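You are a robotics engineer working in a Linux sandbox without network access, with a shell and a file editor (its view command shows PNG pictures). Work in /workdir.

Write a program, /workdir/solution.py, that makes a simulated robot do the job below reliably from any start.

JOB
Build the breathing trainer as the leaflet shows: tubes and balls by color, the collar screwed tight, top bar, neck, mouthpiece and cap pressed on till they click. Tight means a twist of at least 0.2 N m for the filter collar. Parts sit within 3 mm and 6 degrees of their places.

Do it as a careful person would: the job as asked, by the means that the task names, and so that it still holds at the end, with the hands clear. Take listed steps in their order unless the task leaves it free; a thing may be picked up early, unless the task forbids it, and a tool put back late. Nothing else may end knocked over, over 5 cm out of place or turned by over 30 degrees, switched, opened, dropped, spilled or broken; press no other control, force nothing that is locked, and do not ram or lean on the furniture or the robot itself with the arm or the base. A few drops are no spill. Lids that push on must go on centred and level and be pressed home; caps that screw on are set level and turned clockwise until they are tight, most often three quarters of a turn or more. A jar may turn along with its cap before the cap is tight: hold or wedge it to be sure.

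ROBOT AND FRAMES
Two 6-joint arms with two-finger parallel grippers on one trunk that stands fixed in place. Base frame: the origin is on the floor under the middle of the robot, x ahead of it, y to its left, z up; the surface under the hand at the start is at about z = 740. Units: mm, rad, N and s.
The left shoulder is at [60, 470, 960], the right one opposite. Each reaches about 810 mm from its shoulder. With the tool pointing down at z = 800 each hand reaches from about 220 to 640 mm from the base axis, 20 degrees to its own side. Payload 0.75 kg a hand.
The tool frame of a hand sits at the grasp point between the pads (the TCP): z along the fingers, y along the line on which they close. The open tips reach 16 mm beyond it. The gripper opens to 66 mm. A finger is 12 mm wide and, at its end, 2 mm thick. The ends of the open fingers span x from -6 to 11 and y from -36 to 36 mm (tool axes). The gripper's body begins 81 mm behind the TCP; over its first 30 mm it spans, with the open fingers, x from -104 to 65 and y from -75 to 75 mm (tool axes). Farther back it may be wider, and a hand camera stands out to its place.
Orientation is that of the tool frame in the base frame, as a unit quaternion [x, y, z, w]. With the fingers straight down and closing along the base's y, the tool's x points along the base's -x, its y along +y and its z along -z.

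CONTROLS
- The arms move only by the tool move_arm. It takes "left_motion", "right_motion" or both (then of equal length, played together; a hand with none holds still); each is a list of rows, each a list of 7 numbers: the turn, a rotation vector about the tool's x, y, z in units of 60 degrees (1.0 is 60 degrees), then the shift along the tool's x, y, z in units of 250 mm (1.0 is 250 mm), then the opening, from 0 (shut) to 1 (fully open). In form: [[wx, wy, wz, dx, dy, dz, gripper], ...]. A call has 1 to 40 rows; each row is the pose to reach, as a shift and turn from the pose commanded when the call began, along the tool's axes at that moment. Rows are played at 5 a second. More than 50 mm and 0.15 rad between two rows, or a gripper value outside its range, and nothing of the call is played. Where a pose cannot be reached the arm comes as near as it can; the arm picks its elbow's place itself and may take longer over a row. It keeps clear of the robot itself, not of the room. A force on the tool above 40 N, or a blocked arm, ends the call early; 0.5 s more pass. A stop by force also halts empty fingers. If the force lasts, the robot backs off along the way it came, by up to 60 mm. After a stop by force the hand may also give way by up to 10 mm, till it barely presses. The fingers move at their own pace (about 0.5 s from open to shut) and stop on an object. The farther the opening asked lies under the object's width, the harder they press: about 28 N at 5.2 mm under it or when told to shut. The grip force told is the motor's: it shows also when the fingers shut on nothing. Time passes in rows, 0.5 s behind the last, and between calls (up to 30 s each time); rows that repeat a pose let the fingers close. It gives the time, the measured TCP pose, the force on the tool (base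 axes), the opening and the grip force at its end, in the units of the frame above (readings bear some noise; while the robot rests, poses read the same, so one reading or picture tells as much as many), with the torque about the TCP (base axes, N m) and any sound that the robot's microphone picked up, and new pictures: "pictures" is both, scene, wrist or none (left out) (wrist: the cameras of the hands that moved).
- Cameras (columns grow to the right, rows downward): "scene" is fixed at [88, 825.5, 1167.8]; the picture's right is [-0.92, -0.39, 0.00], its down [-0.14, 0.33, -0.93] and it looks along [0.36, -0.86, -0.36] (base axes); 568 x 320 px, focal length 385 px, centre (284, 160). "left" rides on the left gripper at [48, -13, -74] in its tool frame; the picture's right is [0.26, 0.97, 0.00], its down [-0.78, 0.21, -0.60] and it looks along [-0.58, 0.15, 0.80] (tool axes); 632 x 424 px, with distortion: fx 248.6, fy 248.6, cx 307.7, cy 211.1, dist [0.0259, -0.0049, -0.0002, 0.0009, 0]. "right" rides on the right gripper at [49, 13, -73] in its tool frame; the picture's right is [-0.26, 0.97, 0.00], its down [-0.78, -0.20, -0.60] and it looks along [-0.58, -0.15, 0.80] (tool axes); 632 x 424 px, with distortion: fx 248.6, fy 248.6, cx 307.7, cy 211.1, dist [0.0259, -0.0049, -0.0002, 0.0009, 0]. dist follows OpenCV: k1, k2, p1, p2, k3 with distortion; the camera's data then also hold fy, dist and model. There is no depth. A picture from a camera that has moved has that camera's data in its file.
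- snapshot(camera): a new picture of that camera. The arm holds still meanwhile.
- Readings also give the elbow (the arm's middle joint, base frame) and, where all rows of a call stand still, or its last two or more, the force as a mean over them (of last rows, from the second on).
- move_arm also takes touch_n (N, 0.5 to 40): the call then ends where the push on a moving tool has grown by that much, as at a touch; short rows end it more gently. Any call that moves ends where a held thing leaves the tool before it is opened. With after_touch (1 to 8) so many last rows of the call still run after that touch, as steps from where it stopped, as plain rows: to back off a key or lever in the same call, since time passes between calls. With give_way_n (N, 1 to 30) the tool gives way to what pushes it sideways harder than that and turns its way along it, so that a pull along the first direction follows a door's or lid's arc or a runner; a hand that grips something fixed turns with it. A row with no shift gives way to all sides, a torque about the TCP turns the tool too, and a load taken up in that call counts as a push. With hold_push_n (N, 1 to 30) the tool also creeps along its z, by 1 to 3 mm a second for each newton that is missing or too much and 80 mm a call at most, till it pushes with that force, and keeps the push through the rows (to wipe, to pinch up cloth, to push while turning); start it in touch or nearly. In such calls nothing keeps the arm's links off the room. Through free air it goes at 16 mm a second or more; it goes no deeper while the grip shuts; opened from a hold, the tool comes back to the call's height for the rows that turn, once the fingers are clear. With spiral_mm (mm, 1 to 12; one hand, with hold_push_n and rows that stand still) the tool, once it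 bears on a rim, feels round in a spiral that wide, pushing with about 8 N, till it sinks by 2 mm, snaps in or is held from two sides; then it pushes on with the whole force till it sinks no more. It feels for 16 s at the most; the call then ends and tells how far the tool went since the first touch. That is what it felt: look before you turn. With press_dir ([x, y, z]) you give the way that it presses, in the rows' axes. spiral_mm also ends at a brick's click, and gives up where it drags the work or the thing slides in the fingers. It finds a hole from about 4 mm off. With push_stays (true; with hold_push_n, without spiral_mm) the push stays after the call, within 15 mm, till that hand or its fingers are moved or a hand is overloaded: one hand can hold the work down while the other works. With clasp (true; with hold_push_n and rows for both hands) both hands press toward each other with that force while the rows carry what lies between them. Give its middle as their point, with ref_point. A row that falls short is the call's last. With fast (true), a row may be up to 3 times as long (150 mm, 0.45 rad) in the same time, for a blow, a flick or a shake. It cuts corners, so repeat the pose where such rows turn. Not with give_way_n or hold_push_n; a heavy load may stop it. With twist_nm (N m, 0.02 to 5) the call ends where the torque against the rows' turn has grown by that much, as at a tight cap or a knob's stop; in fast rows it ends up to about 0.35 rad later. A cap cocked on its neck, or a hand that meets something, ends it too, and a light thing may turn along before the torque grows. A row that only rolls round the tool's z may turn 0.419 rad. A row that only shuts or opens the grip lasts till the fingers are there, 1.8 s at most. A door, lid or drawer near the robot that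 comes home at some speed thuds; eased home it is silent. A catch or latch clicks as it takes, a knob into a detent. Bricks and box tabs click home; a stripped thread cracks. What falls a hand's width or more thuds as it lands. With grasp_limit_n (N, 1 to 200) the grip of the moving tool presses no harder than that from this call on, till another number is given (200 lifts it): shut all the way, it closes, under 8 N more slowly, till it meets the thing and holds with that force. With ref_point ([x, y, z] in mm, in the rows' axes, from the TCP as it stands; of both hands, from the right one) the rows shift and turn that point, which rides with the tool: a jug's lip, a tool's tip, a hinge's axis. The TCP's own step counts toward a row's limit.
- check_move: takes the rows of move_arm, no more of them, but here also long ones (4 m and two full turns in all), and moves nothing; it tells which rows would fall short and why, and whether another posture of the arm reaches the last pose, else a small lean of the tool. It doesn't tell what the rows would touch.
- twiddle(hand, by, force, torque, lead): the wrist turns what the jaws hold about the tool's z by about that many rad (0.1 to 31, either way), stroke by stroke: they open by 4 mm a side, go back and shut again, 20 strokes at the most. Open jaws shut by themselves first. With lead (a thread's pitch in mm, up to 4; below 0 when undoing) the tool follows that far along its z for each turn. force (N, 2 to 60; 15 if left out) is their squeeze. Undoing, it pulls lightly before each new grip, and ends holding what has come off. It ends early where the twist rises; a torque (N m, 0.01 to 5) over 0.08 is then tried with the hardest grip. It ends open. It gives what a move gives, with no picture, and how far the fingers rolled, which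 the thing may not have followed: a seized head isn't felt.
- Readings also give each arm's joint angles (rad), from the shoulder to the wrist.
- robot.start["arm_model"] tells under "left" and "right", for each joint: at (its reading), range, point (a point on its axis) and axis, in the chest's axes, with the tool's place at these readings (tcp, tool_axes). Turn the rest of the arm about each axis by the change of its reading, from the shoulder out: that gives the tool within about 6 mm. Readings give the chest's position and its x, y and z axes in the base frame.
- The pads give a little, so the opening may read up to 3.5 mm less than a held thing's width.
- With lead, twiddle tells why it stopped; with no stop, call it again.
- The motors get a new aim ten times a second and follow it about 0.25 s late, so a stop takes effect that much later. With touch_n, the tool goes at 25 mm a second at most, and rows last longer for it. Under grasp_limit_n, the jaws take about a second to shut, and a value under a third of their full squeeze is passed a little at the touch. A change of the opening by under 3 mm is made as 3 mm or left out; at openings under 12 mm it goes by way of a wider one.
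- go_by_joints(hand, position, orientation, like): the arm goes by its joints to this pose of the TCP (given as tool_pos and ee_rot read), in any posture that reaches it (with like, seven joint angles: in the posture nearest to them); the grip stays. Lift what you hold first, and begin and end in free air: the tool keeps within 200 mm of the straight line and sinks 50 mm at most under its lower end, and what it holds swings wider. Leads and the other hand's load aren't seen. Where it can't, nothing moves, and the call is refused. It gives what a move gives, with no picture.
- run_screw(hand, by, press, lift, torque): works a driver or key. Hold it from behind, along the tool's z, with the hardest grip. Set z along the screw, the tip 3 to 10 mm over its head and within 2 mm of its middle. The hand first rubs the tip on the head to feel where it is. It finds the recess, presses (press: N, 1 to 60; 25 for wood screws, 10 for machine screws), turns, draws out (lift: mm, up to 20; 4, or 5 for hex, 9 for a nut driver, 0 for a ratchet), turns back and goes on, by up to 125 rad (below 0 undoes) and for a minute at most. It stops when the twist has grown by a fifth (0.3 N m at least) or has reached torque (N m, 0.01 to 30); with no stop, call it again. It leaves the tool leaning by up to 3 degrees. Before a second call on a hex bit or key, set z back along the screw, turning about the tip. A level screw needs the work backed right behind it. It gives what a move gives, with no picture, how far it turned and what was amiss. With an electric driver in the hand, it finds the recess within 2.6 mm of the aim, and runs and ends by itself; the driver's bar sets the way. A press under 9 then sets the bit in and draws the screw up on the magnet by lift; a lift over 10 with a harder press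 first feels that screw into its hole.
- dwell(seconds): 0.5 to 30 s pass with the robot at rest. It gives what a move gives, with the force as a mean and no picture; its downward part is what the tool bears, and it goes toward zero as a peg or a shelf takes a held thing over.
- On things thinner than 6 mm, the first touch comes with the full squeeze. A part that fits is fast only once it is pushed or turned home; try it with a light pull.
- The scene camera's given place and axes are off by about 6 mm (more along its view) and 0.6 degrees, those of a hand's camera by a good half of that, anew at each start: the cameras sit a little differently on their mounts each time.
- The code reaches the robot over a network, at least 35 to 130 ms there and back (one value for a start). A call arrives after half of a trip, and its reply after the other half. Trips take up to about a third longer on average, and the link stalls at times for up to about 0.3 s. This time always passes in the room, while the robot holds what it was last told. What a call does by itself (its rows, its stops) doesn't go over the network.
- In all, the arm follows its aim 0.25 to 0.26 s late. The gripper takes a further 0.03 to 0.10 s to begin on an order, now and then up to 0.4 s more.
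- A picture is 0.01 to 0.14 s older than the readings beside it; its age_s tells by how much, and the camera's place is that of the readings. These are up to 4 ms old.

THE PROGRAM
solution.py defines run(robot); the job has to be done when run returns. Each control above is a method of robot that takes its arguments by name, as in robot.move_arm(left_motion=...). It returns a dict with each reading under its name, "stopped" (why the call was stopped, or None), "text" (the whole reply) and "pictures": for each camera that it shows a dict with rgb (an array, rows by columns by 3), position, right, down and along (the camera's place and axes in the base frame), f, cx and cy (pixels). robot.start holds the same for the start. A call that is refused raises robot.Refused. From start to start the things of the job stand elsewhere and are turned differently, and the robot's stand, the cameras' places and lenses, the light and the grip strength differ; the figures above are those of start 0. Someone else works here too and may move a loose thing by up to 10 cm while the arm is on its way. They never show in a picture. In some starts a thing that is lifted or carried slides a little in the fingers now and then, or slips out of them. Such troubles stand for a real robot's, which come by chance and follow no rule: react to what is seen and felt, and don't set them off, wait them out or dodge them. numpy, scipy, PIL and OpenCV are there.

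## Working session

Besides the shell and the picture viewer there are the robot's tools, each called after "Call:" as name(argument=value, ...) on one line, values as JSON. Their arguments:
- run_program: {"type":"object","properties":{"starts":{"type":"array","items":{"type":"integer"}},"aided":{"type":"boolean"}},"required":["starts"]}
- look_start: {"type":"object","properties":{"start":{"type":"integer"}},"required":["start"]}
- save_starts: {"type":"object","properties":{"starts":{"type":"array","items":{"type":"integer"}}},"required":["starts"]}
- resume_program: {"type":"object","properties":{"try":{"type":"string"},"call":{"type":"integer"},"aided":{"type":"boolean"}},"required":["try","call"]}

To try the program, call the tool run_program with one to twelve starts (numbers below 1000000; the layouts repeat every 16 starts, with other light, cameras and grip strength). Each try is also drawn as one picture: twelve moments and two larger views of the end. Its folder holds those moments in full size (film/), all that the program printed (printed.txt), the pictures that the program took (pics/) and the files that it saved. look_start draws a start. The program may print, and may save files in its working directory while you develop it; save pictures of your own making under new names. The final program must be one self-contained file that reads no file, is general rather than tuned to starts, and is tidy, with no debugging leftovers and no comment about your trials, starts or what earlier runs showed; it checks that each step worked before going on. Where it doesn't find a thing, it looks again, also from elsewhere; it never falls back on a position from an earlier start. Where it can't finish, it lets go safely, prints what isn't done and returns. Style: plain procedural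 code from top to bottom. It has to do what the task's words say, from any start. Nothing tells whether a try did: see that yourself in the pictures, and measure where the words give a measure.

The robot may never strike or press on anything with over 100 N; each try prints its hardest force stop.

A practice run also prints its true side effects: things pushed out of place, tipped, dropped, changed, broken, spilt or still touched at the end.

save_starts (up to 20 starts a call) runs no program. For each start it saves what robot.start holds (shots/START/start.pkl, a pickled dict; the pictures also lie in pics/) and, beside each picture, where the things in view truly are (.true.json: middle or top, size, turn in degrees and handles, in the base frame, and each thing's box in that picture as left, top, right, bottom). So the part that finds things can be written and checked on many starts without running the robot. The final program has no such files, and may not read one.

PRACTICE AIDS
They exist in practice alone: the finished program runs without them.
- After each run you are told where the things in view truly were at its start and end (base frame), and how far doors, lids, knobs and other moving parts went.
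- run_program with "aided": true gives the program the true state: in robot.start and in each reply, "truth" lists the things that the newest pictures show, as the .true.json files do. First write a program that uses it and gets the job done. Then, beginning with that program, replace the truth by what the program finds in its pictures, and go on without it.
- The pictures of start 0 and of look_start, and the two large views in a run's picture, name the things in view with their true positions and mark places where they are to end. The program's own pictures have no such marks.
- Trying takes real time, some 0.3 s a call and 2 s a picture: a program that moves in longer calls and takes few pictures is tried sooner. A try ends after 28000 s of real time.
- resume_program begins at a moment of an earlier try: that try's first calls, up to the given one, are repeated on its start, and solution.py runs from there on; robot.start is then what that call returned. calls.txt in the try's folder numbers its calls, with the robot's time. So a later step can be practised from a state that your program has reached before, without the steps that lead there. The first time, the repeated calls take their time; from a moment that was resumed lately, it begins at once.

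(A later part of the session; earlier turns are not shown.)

```bash
cd /workdir && ls -la . src && wc -l src/*.py && cat mk.py
```

```text
.:
total 94308
drwxr-xr-x  9 agent agent     4096 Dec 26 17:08 .
drwxr-xr-x 22 root  root      4096 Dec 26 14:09 ..
-rw-r--r--  1 agent agent      743 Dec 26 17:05 a.txt
-rw-r--r--  1 agent agent      744 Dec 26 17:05 b.txt
-rw-r--r--  1 agent agent 45324879 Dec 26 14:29 basefits2.pkl
-rw-r--r--  1 agent agent      508 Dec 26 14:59 body.py
-rw-r--r--  1 agent agent    11169 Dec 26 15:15 cal009.pkl
-rw-r--r--  1 agent agent 33782482 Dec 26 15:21 close.pkl
-rw-r--r--  1 agent agent     1070 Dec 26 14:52 crops.py
-rw-r--r--  1 agent agent     1726 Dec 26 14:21 dev_head.py
-rw-r--r--  1 agent agent     2141 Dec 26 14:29 err2.py
-rw-r--r--  1 agent agent      645 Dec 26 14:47 err2b.py
-rw-r--r--  1 agent agent 17155889 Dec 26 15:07 fg.pkl
-rw-r--r--  1 agent agent      995 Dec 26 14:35 fing.py
-rw-r--r--  1 agent agent     2749 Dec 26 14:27 fitbase.py
-rw-r--r--  1 agent agent     1148 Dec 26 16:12 fv.py
-rw-r--r--  1 agent agent      474 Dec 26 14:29 g.pkl
-rw-r--r--  1 agent agent     1690 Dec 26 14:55 lay.py
-rw-r--r--  1 agent agent     1617 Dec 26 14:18 lib.py
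-rwxr-xr-x  1 agent agent      657 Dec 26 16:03 mk.py
-rw-r--r--  1 agent agent      810 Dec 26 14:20 mont.py
-rw-r--r--  1 agent agent     1796 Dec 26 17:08 off.py
drwxr-xr-x  2 agent agent     4096 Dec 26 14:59 old
drwxr-xr-x  2 agent agent     4096 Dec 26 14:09 pics
-rw-r--r--  1 agent agent     1928 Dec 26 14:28 refine.py
drwxr-xr-x 28 agent agent     4096 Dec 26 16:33 runs
drwxr-xr-x 18 agent agent     4096 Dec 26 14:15 shots
-rw-r--r--  1 agent agent    85832 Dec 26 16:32 solution.py
drwxr-xr-x  2 agent agent     4096 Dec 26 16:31 src
drwxr-xr-x  3 agent agent     4096 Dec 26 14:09 start0
-rw-r--r--  1 agent agent      412 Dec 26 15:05 t1.py
-rw-r--r--  1 agent agent     1281 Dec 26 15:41 t10.py
-rw-r--r--  1 agent agent      283 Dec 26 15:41 t11.py
-rw-r--r--  1 agent agent      705 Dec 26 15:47 t12.py
-rw-r--r--  1 agent agent     1929 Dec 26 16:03 t13.py
-rw-r--r--  1 agent agent      374 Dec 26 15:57 t14.py
-rw-r--r--  1 agent agent      858 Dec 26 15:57 t15.py
-rw-r--r--  1 agent agent     2677 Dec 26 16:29 t16.py
-rw-r--r--  1 agent agent      583 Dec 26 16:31 t17.py
-rw-r--r--  1 agent agent     3918 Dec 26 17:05 t18.py
-rw-r--r--  1 agent agent     1787 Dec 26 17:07 t19.py
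-rw-r--r--  1 agent agent      522 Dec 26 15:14 t2.py
-rw-r--r--  1 agent agent      928 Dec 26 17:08 t20.py
-rw-r--r--  1 agent agent      674 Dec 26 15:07 t3.py
-rw-r--r--  1 agent agent     2175 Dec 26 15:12 t4.py
-rw-r--r--  1 agent agent     1094 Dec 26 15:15 t5.py
-rw-r--r--  1 agent agent      846 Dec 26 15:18 t6.py
-rw-r--r--  1 agent agent     1602 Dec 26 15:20 t7.py
-rw-r--r--  1 agent agent     2089 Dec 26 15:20 t8.py
-rw-r--r--  1 agent agent      734 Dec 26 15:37 t9.py
drwxr-xr-x  2 agent agent     4096 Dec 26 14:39 v
-rw-r--r--  1 agent agent     8723 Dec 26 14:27 vis.py

src:
total 108
drwxr-xr-x 2 agent agent  4096 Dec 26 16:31 .
drwxr-xr-x 9 agent agent  4096 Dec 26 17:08 ..
-rw-r--r-- 1 agent agent  2862 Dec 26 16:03 a_geom.py
-rw-r--r-- 1 agent agent  8648 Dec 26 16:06 b_arm.py
-rw-r--r-- 1 agent agent  5982 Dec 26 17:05 c_models.py
-rw-r--r-- 1 agent agent 14732 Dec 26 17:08 d_vision.py
-rw-r--r-- 1 agent agent  2911 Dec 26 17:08 dev.py
-rw-r--r-- 1 agent agent  4028 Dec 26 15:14 e_calib.py
-rw-r--r-- 1 agent agent 11387 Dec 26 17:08 f_find.py
-rw-r--r-- 1 agent agent 14552 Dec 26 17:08 g_plan.py
-rw-r--r-- 1 agent agent 19373 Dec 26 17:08 h_work.py
-rw-r--r-- 1 agent agent  2942 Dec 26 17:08 i_main.py
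   95 src/a_geom.py
  189 src/b_arm.py
  132 src/c_models.py
  269 src/d_vision.py
   43 src/dev.py
   74 src/e_calib.py
  225 src/f_find.py
  242 src/g_plan.py
  429 src/h_work.py
   90 src/i_main.py
 1788 total
#!/usr/bin/env python3
# mk.py [stop=N] [resume=runs/xxx:call] [extra=file]
import sys,glob,pickle,base64,zlib
o=dict(a.split('=',1) for a in sys.argv[1:])
s=''.join(open(f).read() for f in sorted(glob.glob('/workdir/src/[a-z]_*.py')))+open('/workdir/src/dev.py').read()
s+='\nSTOP = %s\n'%o.get('stop','12')
if 'resume' in o:
    d,c=o['resume'].split(':'); D=pickle.load(open('/workdir/'+d+'/dev.pkl','rb')); c=int(c)
    print(D['checks'][c][0]); s+='RESUME = %r\n'%base64.b64encode(zlib.compress(pickle.dumps((c,D['checks'][c][1]))))
if 'extra' in o: s+=open(o['extra']).read()
open('/workdir/solution.py','w').write(s); compile(s,'solution.py','exec')
```

```bash
cd /workdir && cat src/a_geom.py src/b_arm.py src/c_models.py
```

```text
"""Builds the breathing trainer.

The hand cameras find the parts by fitting models of them to the pictures, and views of the base
calibrate the arms. The base is set where both hands reach it; then each part is picked up, turned
upright by way of the mat where it has to be, put in its place and checked there.
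Lengths are in mm, angles in rad, poses are 4 x 4 matrices in the robot's base frame.
"""
import cv2
import numpy as np
from scipy.spatial.transform import Rotation

DEG = np.pi / 180
UP = np.array([0., 0., 1.])
TABLE_Z, MAT_Z = 740., 746.

link = {}       # the robot and its last reply
arms = {}       # for each hand: readings, command, calibration and what it holds
poses = {}      # where each thing that is not held was last seen
seated = []     # the parts that are in their places on the base
sightings = []  # views of the base, for the calibration


class Trouble(Exception):
    """A step did not work."""


# ---------------------------------------------------------------- geometry

def unit(v):
    return v / np.maximum(np.linalg.norm(v, axis=-1, keepdims=True), 1e-9)


def turn(vector):
    return Rotation.from_rotvec(vector).as_matrix()


def about(axis, angle):
    """Rotations by one or many angles about the x, y or z axis (0, 1, 2)."""
    angle = np.asarray(angle, float)
    i, j = (axis + 1) % 3, (axis + 2) % 3
    R = np.zeros(angle.shape + (3, 3))
    R[..., axis, axis] = 1
    R[..., i, i] = R[..., j, j] = np.cos(angle)
    R[..., j, i] = np.sin(angle)
    R[..., i, j] = -np.sin(angle)
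    return R


def frame(point=(0, 0, 0), R=np.eye(3)):
    point = np.asarray(point, float)
    T = np.zeros(np.broadcast_shapes(point.shape[:-1], R.shape[:-2]) + (4, 4))
    T[..., :3, :3], T[..., :3, 3], T[..., 3, 3] = R, point, 1
    return T


def inv(T):
    return np.linalg.inv(T)


def place(T, points):
    return np.asarray(points, float) @ T[:3, :3].T + T[:3, 3]


def shifted(T, shift):
    return frame(T[..., :3, 3] + shift, T[..., :3, :3])


def nudged(T, step):
    """The pose after a shift (first three numbers) and a turn about its own origin (last three)."""
    return frame(T[:3, 3] + step[:3], turn(step[3:]) @ T[:3, :3])


def gap(A, B):
    """The step that takes pose B to pose A."""
    return np.r_[A[:3, 3] - B[:3, 3], Rotation.from_matrix(A[:3, :3] @ B[:3, :3].T).as_rotvec()]


def angle_between(a, b):
    return np.arccos(np.clip(unit(a) @ unit(b), -1, 1))


def swing(a, b):
    """The least rotation that takes direction a to direction b."""
    return turn(unit(np.cross(a, b)) * angle_between(a, b))


def downward(yaw, pitch=0):
    """Tool axes with the fingers down, headed by yaw and tipped forward by pitch (degrees)."""
    return about(2, np.multiply(yaw, DEG)) @ about(1, np.pi - np.multiply(pitch, DEG))


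def ramp(x, low, high):
    return np.clip((x - low) / (high - low), 0, 1)


# ---------------------------------------------------------------- the arms

SIDE = {'left': 1, 'right': -1}
UPPER_ARM, FOREARM, TOOL_LENGTH, FULL_OPENING = np.array([59.55, 0, 300]), 300., 199.75, 66.
JOINT_LOW = np.array([-2.9, -1.6, 0.6, -2.6, 0.3, -2.85])
JOINT_HIGH = np.array([2.9, 1.1, 2.9, 2.6, 2.05, 2.85])
STIFFNESS = np.array([43, 265, 227, 10.4, 37, 10.4])         # N m for each rad of lag
FRICTION = np.array([.15, .15, .37, .15, .2, .15]) * DEG     # lag that a joint needs to move ...
LOAD_FRICTION = np.array([0, .08, 0, 0, 0, 0]) * DEG         # ... and more for each N m that it bears
SAG = np.array([0, -.15, 0, 0, 0, 0]) * DEG                  # lag at rest for each N m
FLEX = np.array([0, 0, -.17, 0, .32, 0]) * DEG               # bending behind the motor for each N m


def shoulder(hand):
    return np.array([60., 470. * SIDE[hand], 960.])


def chain(hand, q):
    """Tool pose, and a point and the axis of each joint, for one or many sets of joint angles."""
    s = -SIDE[hand]
    upper = about(2, s * q[..., 0]) @ about(1, q[..., 1])
    fore = upper @ about(1, q[..., 2])
    rolled = fore @ about(2, s * q[..., 3])
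    R = rolled @ about(1, q[..., 4]) @ about(2, s * q[..., 5])
    elbow = shoulder(hand) + upper @ UPPER_ARM
    wrist = elbow + FOREARM * fore[..., 2]
    root = shoulder(hand) + 0 * elbow
    points = np.stack([root, root, elbow, wrist, wrist, wrist], -2)
    axes = np.stack([s * UP + 0 * elbow, upper[..., 1], fore[..., 1], s * fore[..., 2], rolled[..., 1],
                     s * R[..., 2]], -2)
    return frame(wrist + TOOL_LENGTH * R[..., 2], R), points, axes


def forward(hand, q):
    return chain(hand, np.asarray(q))[0]


def inverse(hand, T):
    """Joint angles for one or many tool poses, and how far they keep from their limits."""
    s = -SIDE[hand]
    wrist = T[..., :3, 3] - TOOL_LENGTH * T[..., :3, 2] - shoulder(hand)
    length, bend = np.linalg.norm(UPPER_ARM), np.arctan2(UPPER_ARM[0], UPPER_ARM[2])
    cos = np.clip(((wrist ** 2).sum(-1) - length ** 2 - FOREARM ** 2) / (2 * length * FOREARM), -1, 1)
    fold = np.arccos(cos)
    heading = np.arctan2(wrist[..., 1], wrist[..., 0])
    lean = np.arctan2(np.hypot(wrist[..., 0], wrist[..., 1]), wrist[..., 2])
    lean -= np.arctan2(FOREARM * np.sin(fold), length + FOREARM * cos)
    M = about(1, -lean - fold) @ about(2, -heading) @ T[..., :3, :3]
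    q = np.stack([s * heading, lean - bend, fold + bend, s * np.arctan2(M[..., 1, 2], M[..., 0, 2]),
                  np.arccos(np.clip(M[..., 2, 2], -1, 1)), s * np.arctan2(M[..., 2, 1], -M[..., 2, 0])], -1)
    return q, np.minimum(q - JOINT_LOW, JOINT_HIGH - q).min(-1)


def jacobian(hand, q, point):
    _, points, axes = chain(hand, q)
    return np.vstack([np.cross(axes, point - points).T, axes.T])


def weight_torque(hand, q):
    T, points, axes = chain(hand, q)
    torque = np.zeros(6)
    for joint, mass, centre in ((1, .8, .3 * points[1] + .7 * points[2]), (2, .75, .4 * points[2] + .6 * points[3]),
                                (5, .9, points[3] + 90 * T[:3, 2])):
        moments = np.cross(centre - points, -9.81e-3 * mass * UP)
        torque[:joint + 1] += (moments * axes).sum(1)[:joint + 1]
    return torque


def true_joints(hand, reading=None):
    reading = arms[hand]['reading'] if reading is None else reading
    return reading + arms[hand]['offsets'] + FLEX * weight_torque(hand, reading)


def tool(hand, reading=None):
    return forward(hand, true_joints(hand, reading))


def take_readings(reply):
    link['reply'] = reply
    for hand, arm in arms.items():
        arm['reading'] = np.delete(np.array(reply[hand + '_joint angles'], float), 2)
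        arm['opening'] = reply[hand + '_opening']


def start_arms(robot):
    link['robot'] = robot
    arms.update({hand: dict(offsets=np.zeros(6), mount_error=np.zeros(6), held=None, grip=FULL_OPENING)
                 for hand in SIDE})
    take_readings(robot.start)
    for hand, arm in arms.items():
        picture = robot.start['pictures'][hand]
        axes = np.array([picture['right'], picture['down'], picture['along']]).T
        camera = frame(picture['position'], Rotation.from_matrix(axes).as_matrix())
        arm['mount'] = inv(forward(hand, arm['reading'])) @ camera
        arm['command'] = command_for(hand, true_joints(hand))


def command_for(hand, q, motion=0, load=None):
    """What the motors must be told so that the joints come to q, given the way they move and a load to exert."""
    weight = weight_torque(hand, q)
    command = q - arms[hand]['offsets'] + (SAG - FLEX) * weight
    command += (FRICTION + LOAD_FRICTION * np.abs(weight)) * np.clip(motion / (.06 * DEG), -1, 1)
    if load is not None:
        point, force = load
        command += jacobian(hand, q, point)[:3].T @ force / 1000 / STIFFNESS
    return command


def play(hand, commands, pictures='none'):
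    """Plays joint commands as rows, with more rows between them where they lie far apart."""
    arm, steps = arms[hand], []
    for a, b in zip([arm['command']] + commands, commands):
        step = gap(forward(hand, b), forward(hand, a))
        count = 1 + int(max(np.linalg.norm(step[:3]) / 42, np.linalg.norm(step[3:]) / .13))
        steps += [a + (b - a) * (i + 1) / count for i in range(count)]
    while steps:
        batch, steps = steps[:38], steps[38:]
        moves = inv(forward(hand, arm['command'])) @ forward(hand, batch)
        rows = np.c_[Rotation.from_matrix(moves[:, :3, :3]).as_rotvec() / (60 * DEG), moves[:, :3, 3] / 250,
                     np.full(len(batch), arm['grip'] / FULL_OPENING)]
        reply = link['robot'].move_arm(**{hand + '_motion': rows.tolist()}, pictures=pictures)
        take_readings(reply)
        arm['command'] = command_for(hand, true_joints(hand)) if reply['stopped'] else batch[-1]
        if reply['stopped']:
            raise Trouble('the %s arm was stopped: %s' % (hand, reply['stopped']))


def follow(hand, path):
    """Moves through a list of joint angles, leading each joint by the lag that its friction causes."""
    before = [true_joints(hand)] + path[:-1]
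    commands = [command_for(hand, q, q - last) for q, last in zip(path, before)]
    play(hand, commands + [commands[-1], command_for(hand, path[-1])])


def learn_lag(hand, q):
    """After a move to q through free air, what is missing tells where the motors' aim really lies."""
    arms[hand]['command'] = arms[hand]['command'] - .45 * np.clip(q - true_joints(hand), -2 * DEG, 2 * DEG)


def joint_path(hand, stations, pace=30):
    """Joint angles along straight lines between stations, at most pace mm apart, easing in at the end."""
    fine = np.vstack([np.linspace(a, b, 40) for a, b in zip(stations, stations[1:])])
    T = forward(hand, fine)
    turns = Rotation.from_matrix(T[1:, :3, :3] @ T[:-1, :3, :3].transpose(0, 2, 1)).magnitude()
    steps = np.maximum(np.linalg.norm(np.diff(T[:, :3, 3], axis=0), axis=1), 280 * turns)
    run = np.r_[0, np.cumsum(np.maximum(steps, 150 * np.abs(np.diff(fine, axis=0)).max(1)))]
    marks = np.linspace(0, run[-1], 2 + int(run[-1] / pace))[1:]
    marks = np.r_[marks[0] / 3, marks[:-1], run[-1] - marks[0] / 3, run[-1]]
    return list(np.stack([np.interp(marks, run, joint) for joint in fine.T], 1))


def joints_for(hand, T):
    q, margin = inverse(hand, T)
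    if margin < -.17:
        raise Trouble('the %s arm does not reach' % hand)
    return q


def settle(hand, goal, within=1., point=(0, 0, 0)):
    """Corrects the joints until the given point of the tool lies where the goal has it."""
    q = joints_for(hand, goal)
    for _ in range(8):
        error = place(goal, point) - place(tool(hand), point)
        if np.linalg.norm(error * [1, 1, .6]) < within and np.linalg.norm(gap(goal, tool(hand))[3:]) < .015 * within:
            break
        learn_lag(hand, q)
        follow(hand, [q])
    DEV['settle'].append((_, error, gap(goal, tool(hand))[3:] / DEG))  # DEV


def slide(hand, goal, pace=10):
    """Moves the tool along a straight line."""
    start = tool(hand)
    step = gap(goal, start)
    count = 1 + int(max(np.linalg.norm(step[:3]), 200 * np.linalg.norm(step[3:])) / pace)
    follow(hand, [joints_for(hand, nudged(start, step * (i + 1) / count)) for i in range(count)])


def set_grip(hand, opening):
    arms[hand]['grip'] = min(opening, FULL_OPENING)
    play(hand, [arms[hand]['command']] * 4)


def press(hand, goal, point, forces):
    """Pushes straight down at a point, with one force after the other, while the tool stays at the goal."""
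    q = joints_for(hand, goal)
    play(hand, [command_for(hand, q, load=(point, -force * UP)) for force in forces])


# ---------------------------------------------------------------- the things

def box(hue, low, high, rounding=2.):
    return dict(kind='box', hue=hue, low=np.array(low, float), high=np.array(high, float), rounding=rounding)


def cylinder(hue, bottom, top, radius, bore=0., at=(0, 0)):
    return dict(kind='cylinder', hue=hue, low=np.array([at[0] - radius, at[1] - radius, bottom], float),
                high=np.array([at[0] + radius, at[1] + radius, top], float), radius=radius, bore=bore)


def sphere(hue, radius):
    return dict(kind='sphere', hue=hue, low=np.array([-radius, -radius, 0.]),
                high=np.array([radius, radius, 2. * radius]), radius=radius, bore=0)


def spigot(hue, bottom, top):
    return [cylinder(hue, bottom, top - 2.2, 8.7), cylinder(hue, top - 2.2, top, 6.6),
            cylinder('dark', top, top + .1, 5.5)]


COLOURS = ['red', 'yellow', 'green']
RING_X = {'red': -44., 'yellow': 0., 'green': 44.}
SOCKET = (66.1, -68.2)
MODELS = {
    'base': [box('blue', (-95, -24, 3.3), (95, 24, 20)), box('blue', (42.3, -92, 3.3), (90, -15, 19)),
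             box('blue', (74.3, -13, 14), (92.2, 13, 125)), box('blue', (-92.2, -13, 14), (-74.3, 13, 125)),
             cylinder('blue', 14, 35.6, 16.3, 12.8, SOCKET)],
    'top bar': [box('blue', (-93.3, -19, 7.4), (93.3, 19, 23)), box('clear', (-58, -13, 0), (58, 13, 8))],
    'filter': [cylinder('orange', 1, 4.3, 11.5), cylinder('orange', 0, 1, 10.6), cylinder('cream', 4.3, 21.7, 11.5),
               cylinder('orange', 21.7, 25, 11.5), cylinder('orange', 25, 26, 10.6)],
    'collar': [cylinder('cream', 0, 24, 21.2)] + spigot('cream', 24, 38),
    'neck': [cylinder('cyan', 0, 14, 12), cylinder('cyan', 14, 58, 11.3)] + spigot('cyan', 58, 72),
    'mouthpiece': [cylinder('cream', 0, 20.6, 11.8)] + spigot('cream', 20.6, 35),
    'cap': [cylinder('purple', 0, 17.2, 11.9), cylinder('purple', 17.2, 19, 10.1)],
    'mat': [cylinder('cream', 6, 8.5, 10, 6.5, (-3, y)) for y in (155, 211, 267)],
    'leaflet': [box('cream', (0, -210, 0), (4, 210, 300), 0)],
}
PARTS = [colour + ' tube' for colour in COLOURS] + [colour + ' ball' for colour in COLOURS]
PARTS += ['top bar', 'filter', 'collar', 'neck', 'mouthpiece', 'cap']
SEATS = {'top bar': (0, 0, 118.3), 'filter': SOCKET + (20,), 'collar': SOCKET + (30,), 'neck': SOCKET + (54,),
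         'mouthpiece': SOCKET + (112,), 'cap': SOCKET + (132.6,)}
for colour, ring_x in RING_X.items():
    SEATS[colour + ' tube'] = SEATS[colour + ' ball'] = (ring_x, 0, 20)
    MODELS['base'] += [cylinder(colour, 20, 29.5, 19.6, 16.6, (ring_x, 0)),
                       cylinder('dark', 20, 20.2, 4.6, 0, (ring_x, 0))]
    MODELS[colour + ' tube'] = [cylinder(colour, 74, 93.8, 15.8, 15.5), cylinder(colour, 101.5, 103.9, 15.9, 14.85),
                                cylinder(colour, 10.7, 14.1, 15.9, 15.5), cylinder('clear', 0, 101.5, 15.4, 14.9)]
    MODELS[colour + ' ball'] = [sphere(colour, 12)]


def kind(name):
    return name.split()[-1]


def bounds(model):
    return np.min([solid['low'] for solid in model], 0), np.max([solid['high'] for solid in model], 0)


def corners(low, high):
    return np.where(np.indices((2, 2, 2)).reshape(3, -1).T[:, ::-1], high, low)


def middle(solid):
    return (solid['low'] + solid['high']) / 2


def is_round(name):
    return name not in ('base', 'top bar')


def standing(T):
    return T[2, 2] > .7


def centre(name, T):
    return place(T, np.mean(bounds(MODELS[name]), 0))


def distance(model, points):
    """How far points, given in the model's axes, lie outside it."""
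    nearest = np.full(points.shape[:-1], np.inf)
    for solid in model:
        offset, half = points - middle(solid), (solid['high'] - solid['low']) / 2
        if solid['kind'] == 'sphere':
            beyond = np.linalg.norm(offset, axis=-1, keepdims=True) - half[0]
        elif solid['kind'] == 'cylinder':
            beyond = np.stack([np.hypot(offset[..., 0], offset[..., 1]), np.abs(offset[..., 2])], -1) - half[1:]
        else:
            beyond = np.abs(offset) - half
        nearest = np.minimum(nearest, np.linalg.norm(np.maximum(beyond, 0), axis=-1) + np.minimum(beyond.max(-1), 0))
    return nearest


def row(a, b, radius, last_radius=None):
    """Spheres (centre and radius) along a line."""
    a, b = np.r_[a, radius], np.r_[b, last_radius or radius]
    return np.linspace(a, b, 2 + int(np.linalg.norm(b - a) / max(5., (a[3] + b[3]) / 2)))


def carried(T, spheres):
    """Spheres after one or many poses have moved them."""
    centres = spheres[:, :3] @ np.swapaxes(T[..., :3, :3], -1, -2) + T[..., None, :3, 3]
    return np.concatenate([centres, np.broadcast_to(spheres[:, 3:], centres.shape[:-1] + (1,))], -1)


def spheres_of(name, T):
    """Spheres that about fill the thing."""
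    low, high = bounds(MODELS[name])
    if name == 'base':
        rows = [row((-84, y, 11), (84, y, 11), 11) for y in (-14, 14)] + [row((x, 0, 20), (x, 0, 115), 13) for x in (-83, 83)]
        rows += [row((x, -30, 11), (x, -82, 11), 11) for x in (53, 80)]
    elif name == 'top bar':
        rows = [row((-83, y, 11.5), (83, y, 11.5), 11.5) for y in (-8, 8)]
    elif name == 'collar':
        rows = [np.c_[about(2, np.arange(6) * 60 * DEG) @ (10, 0, 12), np.full(6, 12)], [(0, 0, 29, 9)]]
    else:
        radius = min(high[0], high[2] / 2)
        rows = [row((0, 0, radius), (0, 0, high[2] - radius), radius)]
    return carried(T, np.vstack(rows))


def clearance(spheres, names):
    """The least distance from each set of spheres to these things."""
    flat, least = spheres.reshape(-1, 4), np.full(spheres.shape[:-1], 60.).ravel()
    for name in names:
        points, (low, high) = place(inv(poses[name]), flat[:, :3]), bounds(MODELS[name])
        near = np.flatnonzero(np.maximum(low - points, points - high).max(1) - flat[:, 3] < 30)
        least[near] = np.minimum(least[near], distance(MODELS[name], points[near]) - flat[near, 3])
    return least.reshape(spheres.shape[:-1]).min(-1)
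```

```bash
cd /workdir && cat src/d_vision.py src/e_calib.py
```

```text
# ---------------------------------------------------------------- pictures

HUES = ['clear', 'blue', 'red', 'yellow', 'green', 'dark', 'cream', 'purple', 'orange', 'cyan', 'mat', 'paper']
FINGERTIP = np.array([0, 0, 15.7])
FINGER_EDGE = np.array([(16.6, 17.8, -25), (8.5, -.1, 15.7), (-1.5, -.3, 15.7), (-21.3, 4.9, -42)])
FINGER = np.vstack([FINGER_EDGE, [(-28, 6.5, -60), (20, 5.5, -41), (21, 27, -45), (25, 8, -58), (-20, 30, -58)]])


def project(view, points):
    """Pixels of points given in the camera's axes."""
    x, y = np.moveaxis(np.clip(points[..., :2] / np.maximum(points[..., 2:], 1), -4, 4), -1, 0)
    k1, k2, p1, p2, _ = view['dist']
    r = np.minimum(x * x + y * y, 3)
    scale = 1 + k1 * r + k2 * r * r
    return np.stack([(x * scale + 2 * p1 * x * y + p2 * (r + 2 * x * x)) * view['f'] + view['cx'],
                     (y * scale + 2 * p2 * x * y + p1 * (r + 2 * y * y)) * view['fy'] + view['cy']], -1)


def rays(view, pixels):
    points = np.ones(pixels.shape[:-1] + (3,))
    points[..., :2] = (pixels - [view['cx'], view['cy']]) / view['f']
    for _ in range(2):
        points[..., :2] -= (project(view, points) - pixels) / view['f']
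    return points


def pixels_of(view, points):
    return project(view, place(inv(view['T']), points))


def on_plane(view, pixels, height):
    """Where the rays of these pixels meet a level plane."""
    directions = rays(view, np.asarray(pixels, float)) @ view['T'][:3, :3].T
    origin = view['T'][:3, 3]
    return origin + directions * (height - origin[2]) / np.minimum(directions[..., 2:], -1e-3)


def sample(image, pixels):
    pixels = pixels.astype(np.float32)
    return cv2.remap(image, pixels[..., 0], pixels[..., 1], cv2.INTER_LINEAR, borderMode=cv2.BORDER_CONSTANT)


def hue_maps(image):
    """For each hue, how well each pixel matches it."""
    r, g, b = np.moveaxis(image, 2, 0)
    level = (r + g + b) / 3 + 10
    capped = np.minimum(level, 120)
    maps = {'clear': 0 * r,
            'blue': ramp((b - (r + g) / 2) / level, .25, .55),
            'red': ramp((r - np.maximum(g, b)) / capped, .25, .8) * ramp((r - g) / (np.abs(r - b) + 5), .6, .8),
            'yellow': ramp((np.minimum(r, 1.2 * g) - b) / capped, .35, .85) * ramp(g / (r + 5), .5, .65),
            'green': ramp((g - np.maximum(r, b)) / capped, .22, .48),
            'cream': ramp(np.minimum(r, 1.5 * b), 60, 230),
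            'cyan': ramp(np.minimum(g, 1.3 * r), 90, 250) * .7 + ramp((g - r) / level, 0, .1) * ramp(r, 80, 120) * .3,
            'mat': ramp((g - r) / level, .08, .2) * ramp((g - b) / level, -.05, .03),
            'paper': ramp((r - b) / level, .05, .2) * ramp((b - r) / level, -.6, -.45) * ramp(level, 40, 200),
            'purple': ramp((np.minimum(1.2 * r, b) - g) / level, .15, .4),
            'orange': ramp((r - b) / capped, .35, .8) * ramp((g - b) / capped, .05, .2)}
    maps['green'] = np.maximum(maps['green'], ramp(g - (r + b) / 2, 15, 35) * ramp(g, 130, 170) * ramp(g - r, 5, 20))
    for hue, chroma in (('red', r - np.maximum(g, b)), ('yellow', np.minimum(r, g) - b), ('green', g - np.maximum(r, b))):
        lines = cv2.morphologyEx(np.maximum(chroma, 0), cv2.MORPH_TOPHAT, np.ones((7, 7)))
        maps[hue] = np.maximum(maps[hue], .7 * ramp(lines, 7, 22))
    maps['dark'] = ramp(-level, -90, -40) * (1 - maps['blue'])
    return np.stack([maps[hue] for hue in HUES])


def mount(hand):
    return nudged(frame(FINGERTIP), arms[hand]['mount_error']) @ frame(-FINGERTIP) @ arms[hand]['mount']


def locate_camera(view):
    view['T'] = tool(view['hand'], view['reading']) @ mount(view['hand'])
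    return view


def both_fingers(points, opening):
    return np.array([(points + [0, opening / 2, 0]) * [1, side, 1] for side in (1, -1)])


def mask_fingers(view):
    free = np.ones(view['rgb'].shape[:2], np.float32)
    for points in place(inv(mount(view['hand'])), both_fingers(FINGER, view['opening'])):
        cv2.fillConvexPoly(free, cv2.convexHull(project(view, points).astype(np.int32)), 0)
    view['free'] = cv2.erode(free, np.ones((7, 7)))
    return view


def last_view(hand):
    """The hand camera's picture in the last reply, with its hue maps and a mask of what the fingers leave free."""
    view = dict(link['reply']['pictures'][hand], hand=hand, reading=arms[hand]['reading'], opening=arms[hand]['opening'])
    view['image'] = cv2.GaussianBlur(view['rgb'].astype(np.float32), (0, 0), .6)
    view['maps'] = hue_maps(view['image'])
    return locate_camera(mask_fingers(view))


def look(hand):
    play(hand, [arms[hand]['command']], 'wrist')
    return last_view(hand)


def cast(model, origin, directions):
    """Depth and hue of the first solid that each ray meets."""
    directions = np.where(np.abs(directions) < 1e-9, 1e-9, directions)
    depth, hue = np.full(len(directions), np.inf), np.zeros(len(directions), int)

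    def through(offset, radius):
        d = directions[:, :len(offset)]
        square = (d * d).sum(1)
        along = d @ offset / square
        half = along ** 2 - (offset @ offset - radius ** 2) / square
        root = np.sqrt(np.maximum(half, 0))
        return -along - root, np.where(half > 0, root - along, -np.inf)

    for solid in model:
        offset = origin - middle(solid)
        if solid['kind'] == 'sphere':
            enter, leave = through(offset, solid['radius'])
        else:
            enter, leave = (-np.inf, np.inf) if solid['kind'] == 'box' else through(offset[:2], solid['radius'])
            for k in ((0, 1, 2) if solid['kind'] == 'box' else (2,)):
                a, b = (solid['low'][k] - origin[k]) / directions[:, k], (solid['high'][k] - origin[k]) / directions[:, k]
                enter, leave = np.maximum(enter, np.minimum(a, b)), np.minimum(leave, np.maximum(a, b))
            if solid.get('bore'):
                a, b = through(offset[:2], solid['bore'])
                enter = np.where((enter > a) & (enter < b), b, enter)
        hit = (enter < leave) & (enter > 0) & (enter < depth)
        depth[hit], hue[hit] = enter[hit], HUES.index(solid['hue'])
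    return depth, hue


def cast_scene(view, scene, pixels):
    """Depth and hue at these pixels for a list of models with their poses."""
    directions = rays(view, pixels.reshape(-1, 2))
    depth, hue = np.full(len(directions), np.inf), np.zeros(len(directions), int)
    for model, T in scene:
        camera = inv(T) @ view['T']
        low, high = bounds(model)
        turned, towards = directions @ camera[:3, :3].T, (low + high) / 2 - camera[:3, 3]
        near = np.flatnonzero(np.linalg.norm(np.cross(unit(turned), towards), axis=1) < np.linalg.norm(high - low) / 2)
        if len(near):
            d, h = cast(model, camera[:3, 3], turned[near])
            hue[near] = np.where(d < depth[near], h, hue[near])
            depth[near] = np.minimum(d, depth[near])
    return depth.reshape(pixels.shape[:-1]), hue.reshape(pixels.shape[:-1])


def outline(model, origin, step):
    """Points on the edges and limbs of the solids as seen from origin, their tangents, and shifts for rounded edges."""
    pieces, axes = [], np.eye(3)
    for solid in (s for s in model if s['hue'] != 'clear'):
        mid, half = middle(solid), (solid['high'] - solid['low']) / 2
        if solid['kind'] == 'box':
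            for k in range(3):
                run = np.arange(2 + step / 2 - half[k], half[k] - 2, step)[:, None] * axes[k]
                for a, b in ((1, 1), (1, -1), (-1, 1), (-1, -1)):
                    out = a * axes[k - 1] + b * axes[k - 2]
                    normal = unit(np.cross(axes[k], mid + out * half - origin))
                    pieces.append((mid + out * half + run, axes[k], solid['rounding'] * (normal * np.sign(normal @ out) - out)))
            continue
        towards = origin - mid
        for radius in filter(None, (solid['radius'], solid['bore'])):
            angles = np.linspace(0, 2 * np.pi, max(10, int(6.3 * radius / step)), endpoint=False)
            ring, tangents = np.moveaxis(about(2, angles), 2, 0)[:2]
            if solid['kind'] == 'sphere':
                R, k = swing(UP, towards), min(radius / np.linalg.norm(towards), 1)
                pieces.append((mid + radius * (np.sqrt(1 - k * k) * ring + k * UP) @ R.T, tangents @ R.T, 0))
                continue
            pieces += [(mid + radius * ring + end * half[2] * UP, tangents, 0) for end in ((1, -1) if half[2] > .3 else (1,))]
        k = solid['radius'] / np.hypot(*towards[:2])
        if solid['kind'] == 'cylinder' and k < 1:
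            run = np.arange(step / 2 - half[2], half[2], step)[:, None] * UP
            for angle in np.arctan2(towards[1], towards[0]) + np.array([-1, 1]) * np.arccos(k):
                pieces.append((mid + solid['radius'] * about(2, angle)[:, 0] + run, UP, 0))
    return [np.vstack([piece[k] + 0 * piece[0] for piece in pieces]) for k in range(3)]


def contour(view, model, T, others):
    """The model's visible borders between hues: points in its own axes, normals in the picture, hues on both sides."""
    seen = inv(view['T']) @ T
    origin = inv(seen)[:3, 3]
    points, tangents, shifts = outline(model, origin, max(1.2, 3.5 * np.linalg.norm(origin) / view['f']))
    depths, pixels = place(seen, points)[:, 2], project(view, place(seen, points))
    keep = (depths > 15) & (sample(view['free'], pixels[None])[0] > .99)
    points, tangents, shifts, depths, pixels = (a[keep] for a in (points, tangents, shifts, depths, pixels))
    normals = unit(project(view, place(seen, points + .1 * tangents)) - pixels)[:, ::-1] * [1, -1]
    depth, hue = cast_scene(view, [(model, T)] + others, pixels + np.multiply.outer((-.4, .4, -1.7, 1.7), normals))
    nearest = depth[:2].min(0)
    keep = (hue[0] != hue[1]) & (hue[:2] == hue[2:]).all(0) & (nearest > depths - 5) & (nearest < depths + 8)
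    return (points + shifts)[keep], normals[keep], hue[:2, keep]


def find_edges(view, pixels, normals, hue, reach):
    """For each border point, the offset along its normal to the edge that suits it best, and how well it does."""
    offsets = np.arange(-reach - 2, reach + 2.1, .5)
    lines = pixels[:, None] + offsets[:, None] * normals[:, None]
    colours = sample(view['image'], lines)
    slope = np.linalg.norm(colours[:, 5:-3] - colours[:, 3:-5], axis=2) / (colours[:, 4:-4].mean(2) / 2 + 60)
    behind = np.zeros(lines.shape[:2], np.float32)
    for hues, sign in zip(hue, (1, -1)):
        for h in np.unique(hues[hues > 0]):
            behind[hues == h] += sign * sample(view['maps'][h], lines[hues == h])
    suits = np.maximum(behind[:, 1:-7] - behind[:, 7:-1], 0) / np.sqrt((hue > 0).sum(0))[:, None]
    peak = np.zeros(slope.shape, bool)
    peak[:, 1:-1] = (slope[:, 1:-1] >= slope[:, :-2]) & (slope[:, 1:-1] > slope[:, 2:])
    offsets = offsets[4:-4]
    quality = peak * np.minimum(2 * suits, 1) * np.minimum(5 * slope, 1) * (sample(view['free'], lines[:, 4:-4]) > .99)
    best = np.clip((quality * (1 + suits) * (1 - .5 * (offsets / reach) ** 2)).argmax(1), 1, len(offsets) - 2)
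    rows = np.arange(len(best))
    a, b, c = slope[rows, best - 1], slope[rows, best], slope[rows, best + 1]
    return offsets[best] + .25 * np.clip((c - a) / np.maximum(2 * b - a - c, 1e-6), -1, 1), quality[rows, best]


def fit(views, model, T, expected, weight, others=(), reaches=(9, 5, 3, 2.5)):
    """Moves the model from T till its borders lie on the pictures' edges, drawn to the expected pose by weight.

    Gives the pose, the share of the borders that was found, their number of points, and the weight of the pictures."""
    score, count, evidence = 0., 0, np.zeros((6, 6))
    for reach in reaches:
        matches = []
        for view in views:
            points, normals, hue = contour(view, model, T, list(others))
            if len(points) >= 6:
                pixels = pixels_of(view, place(T, points))
                offsets, quality = find_edges(view, pixels, normals, hue, reach)
                matches.append((view, points, normals, (pixels * normals).sum(1) + offsets, quality))
        if not matches:
            return dict(T=T, score=0., count=0, evidence=np.zeros((6, 6)))
        for narrowing in (2, 3, 4, 5):
            evidence, pull, hits = np.zeros((6, 6)), weight @ gap(expected, T), []
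            for view, points, normals, goals, quality in matches:
                world = place(T, points)
                seen = place(inv(view['T']), world)
                slopes = np.c_[normals, -(normals * seen[:, :2]).sum(1) / seen[:, 2]] * view['f'] / seen[:, 2:]
                slopes = slopes @ view['T'][:3, :3].T
                slopes = np.c_[slopes, np.cross(world - T[:3, 3], slopes)]
                errors = goals - (project(view, seen) * normals).sum(1)
                trust = quality / (1 + (errors / max(.6, reach / narrowing)) ** 2) ** 2 * min(1, 150 / len(errors))
                evidence += slopes.T @ (slopes * trust[:, None])
                pull += slopes.T @ (errors * trust)
                hits += list(quality * np.exp(-(errors / 1.2) ** 2))
            T = nudged(T, np.linalg.solve(evidence + weight, pull))
        score, count = np.mean(hits), len(hits)
    return dict(T=T, score=score, count=count, evidence=evidence)


def best_shift(view, model, T, span):
    """Slides the model's image over the picture by up to span pixels; gives how well it covers its hues, and where."""
    low, high = bounds(model)
    extent = pixels_of(view, place(T, corners(low, high)))
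    first, last = np.clip([extent.min(0), extent.max(0)], -30, np.array(view['free'].shape[::-1]) + 30)
    step = max(1., np.sqrt(np.prod(last - first)) / 45)
    margin = int(span / step) + 1
    grid = np.stack(np.meshgrid(*[a + step * np.arange(-margin - 3, (b - a) / step + margin + 4)
                                  for a, b in zip(first, last)]), -1)
    hue = cast_scene(view, [(model, T)], grid[margin:-margin, margin:-margin])[1]
    rim = (cv2.dilate(np.uint8(hue > 0), np.ones((7, 7))) > 0) & (cv2.dilate(np.uint8(hue > 0), np.ones((3, 3))) == 0)
    free, cover = sample(view['free'], grid), np.zeros((2 * margin + 1,) * 2, np.float32)
    for h in np.unique(hue[hue > 0]):
        evidence = sample(view['maps'][h], grid) * free
        share = float(np.sqrt((hue > 0).sum() / (hue == h).sum()))
        cover += cv2.matchTemplate(evidence - .35 * free, np.float32(hue == h) * min(share, 3), cv2.TM_CCORR)
        if HUES[h] != 'dark':
            cover -= cv2.matchTemplate(evidence, np.float32(rim) * .5 / share ** 2, cv2.TM_CCORR)
    _, best, _, at = cv2.minMaxLoc(cover)
    pivot = place(T, (low + high) / 2)
    moved = on_plane(view, pixels_of(view, pivot) + (np.array(at) - margin) * step, pivot[2])
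    return best * step ** 2, shifted(T, moved - pivot)


# ---------------------------------------------------------------- calibration

def spread(shift, height, tilt, yaw):
    """The weight of an expected pose that is known within these mm and degrees."""
    return np.diag(1 / np.square([shift, shift, height, tilt * DEG, tilt * DEG, yaw * DEG]))


def both_axes(R):
    return np.kron(np.eye(2), R)


def fit_mount(hand, views):
    """Finds where the camera sits on the hand from the open fingers' edges, which stay put from view to view."""
    levels = [np.log(view['image'].mean(2) + 25) for view in views]
    edges = np.tanh(np.median([np.hypot(*np.gradient(level)) for level in levels], 0) / .05)
    points = np.vstack([np.linspace(a, b, 14)[1:-1] for a, b in zip(FINGER_EDGE, FINGER_EDGE[1:])])
    points = both_fingers(points, FULL_OPENING).reshape(-1, 3)
    grid = (np.indices((25, 25, 25)).reshape(3, -1).T - 12) * [1, 1, 2]
    for step, blur in ((.8, 1.5), (.1, 1.)):
        pixels = project(views[0], place(inv(arms[hand]['mount']), points) - step * grid[:, None])
        best = sample(cv2.GaussianBlur(edges, (0, 0), blur), pixels).mean(1).argmax()
        arms[hand]['mount'] = arms[hand]['mount'] @ frame(step * grid[best])
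    for view in views:
        locate_camera(mask_fingers(view))


def note_base(view, found, moved):
    """Keeps a view of the base and calibrates anew. Views with no move of the base between them share a stay."""
    axes = both_axes(view['T'][:3, :3])
    doubt = 2 * np.linalg.inv(found['evidence'] + spread(100, 100, 60, 60)) + np.linalg.inv(spread(.4, .4, .15, .15))
    stay = dict(T=found['T']) if moved or not sightings else sightings[-1]['stay']
    sightings.append(dict(hand=view['hand'], reading=view['reading'], seen=inv(view['T']) @ found['T'],
                          weight=axes.T @ np.linalg.inv(doubt) @ axes, stay=stay))
    calibrate()
    locate_camera(view)


def calibrate():
    """Finds the joints' offsets and the cameras' places with which all views of the base agree."""
    stays = list({id(s['stay']): s['stay'] for s in sightings}.values())
    known = 1 / np.square([3 * DEG] * 6 + [.3] * 3 + [.35 * DEG] * 3)
    for tolerance in (1e4, 300, 40, 12, 12):
        size = 24 + 6 * len(stays)
        normal, pull = np.zeros((size, size)), np.zeros(size)
        normal[:24, :24] = np.diag(np.tile(known, 2))
        pull[:24] = -np.concatenate([known * np.r_[arm['offsets'], arm['mount_error']] for arm in arms.values()])
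        for k, stay in enumerate(stays):
            expected, weight = resting('base', stay['T'])
            own = slice(24 + 6 * k, 30 + 6 * k)
            normal[own, own], pull[own] = weight, weight @ gap(expected, stay['T'])
        for s in sightings:
            hand, k = s['hand'], [id(stay) for stay in stays].index(id(s['stay']))
            q = true_joints(hand, s['reading'])
            R, camera = forward(hand, q)[:3, :3], forward(hand, q) @ mount(hand)
            T = camera @ s['seen']
            slopes, first = np.zeros((6, size)), 12 * list(arms).index(hand)
            slopes[:, first:first + 6] = jacobian(hand, q, T[:3, 3])
            slopes[:, first + 6:first + 12] = both_axes(R)
            slopes[:3, first + 9:first + 12] = np.cross(R.T, T[:3, 3] - place(forward(hand, q), FINGERTIP)).T
            slopes[:, 24 + 6 * k:30 + 6 * k] = -np.eye(6)
            weight = both_axes(camera[:3, :3]) @ s['weight'] @ both_axes(camera[:3, :3]).T
            error = gap(s['stay']['T'], T)
            s['misfit'] = error @ weight @ error
            weight = weight / (1 + s['misfit'] / tolerance)
            normal += slopes.T @ weight @ slopes
            pull += slopes.T @ weight @ error
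        step = np.linalg.solve(normal, pull)
        for k, arm in enumerate(arms.values()):
            arm['offsets'] = arm['offsets'] + step[12 * k:12 * k + 6]
            arm['mount_error'] = arm['mount_error'] + step[12 * k + 6:12 * k + 12]
        for k, stay in enumerate(stays):
            stay['T'] = nudged(stay['T'], step[24 + 6 * k:30 + 6 * k])
```

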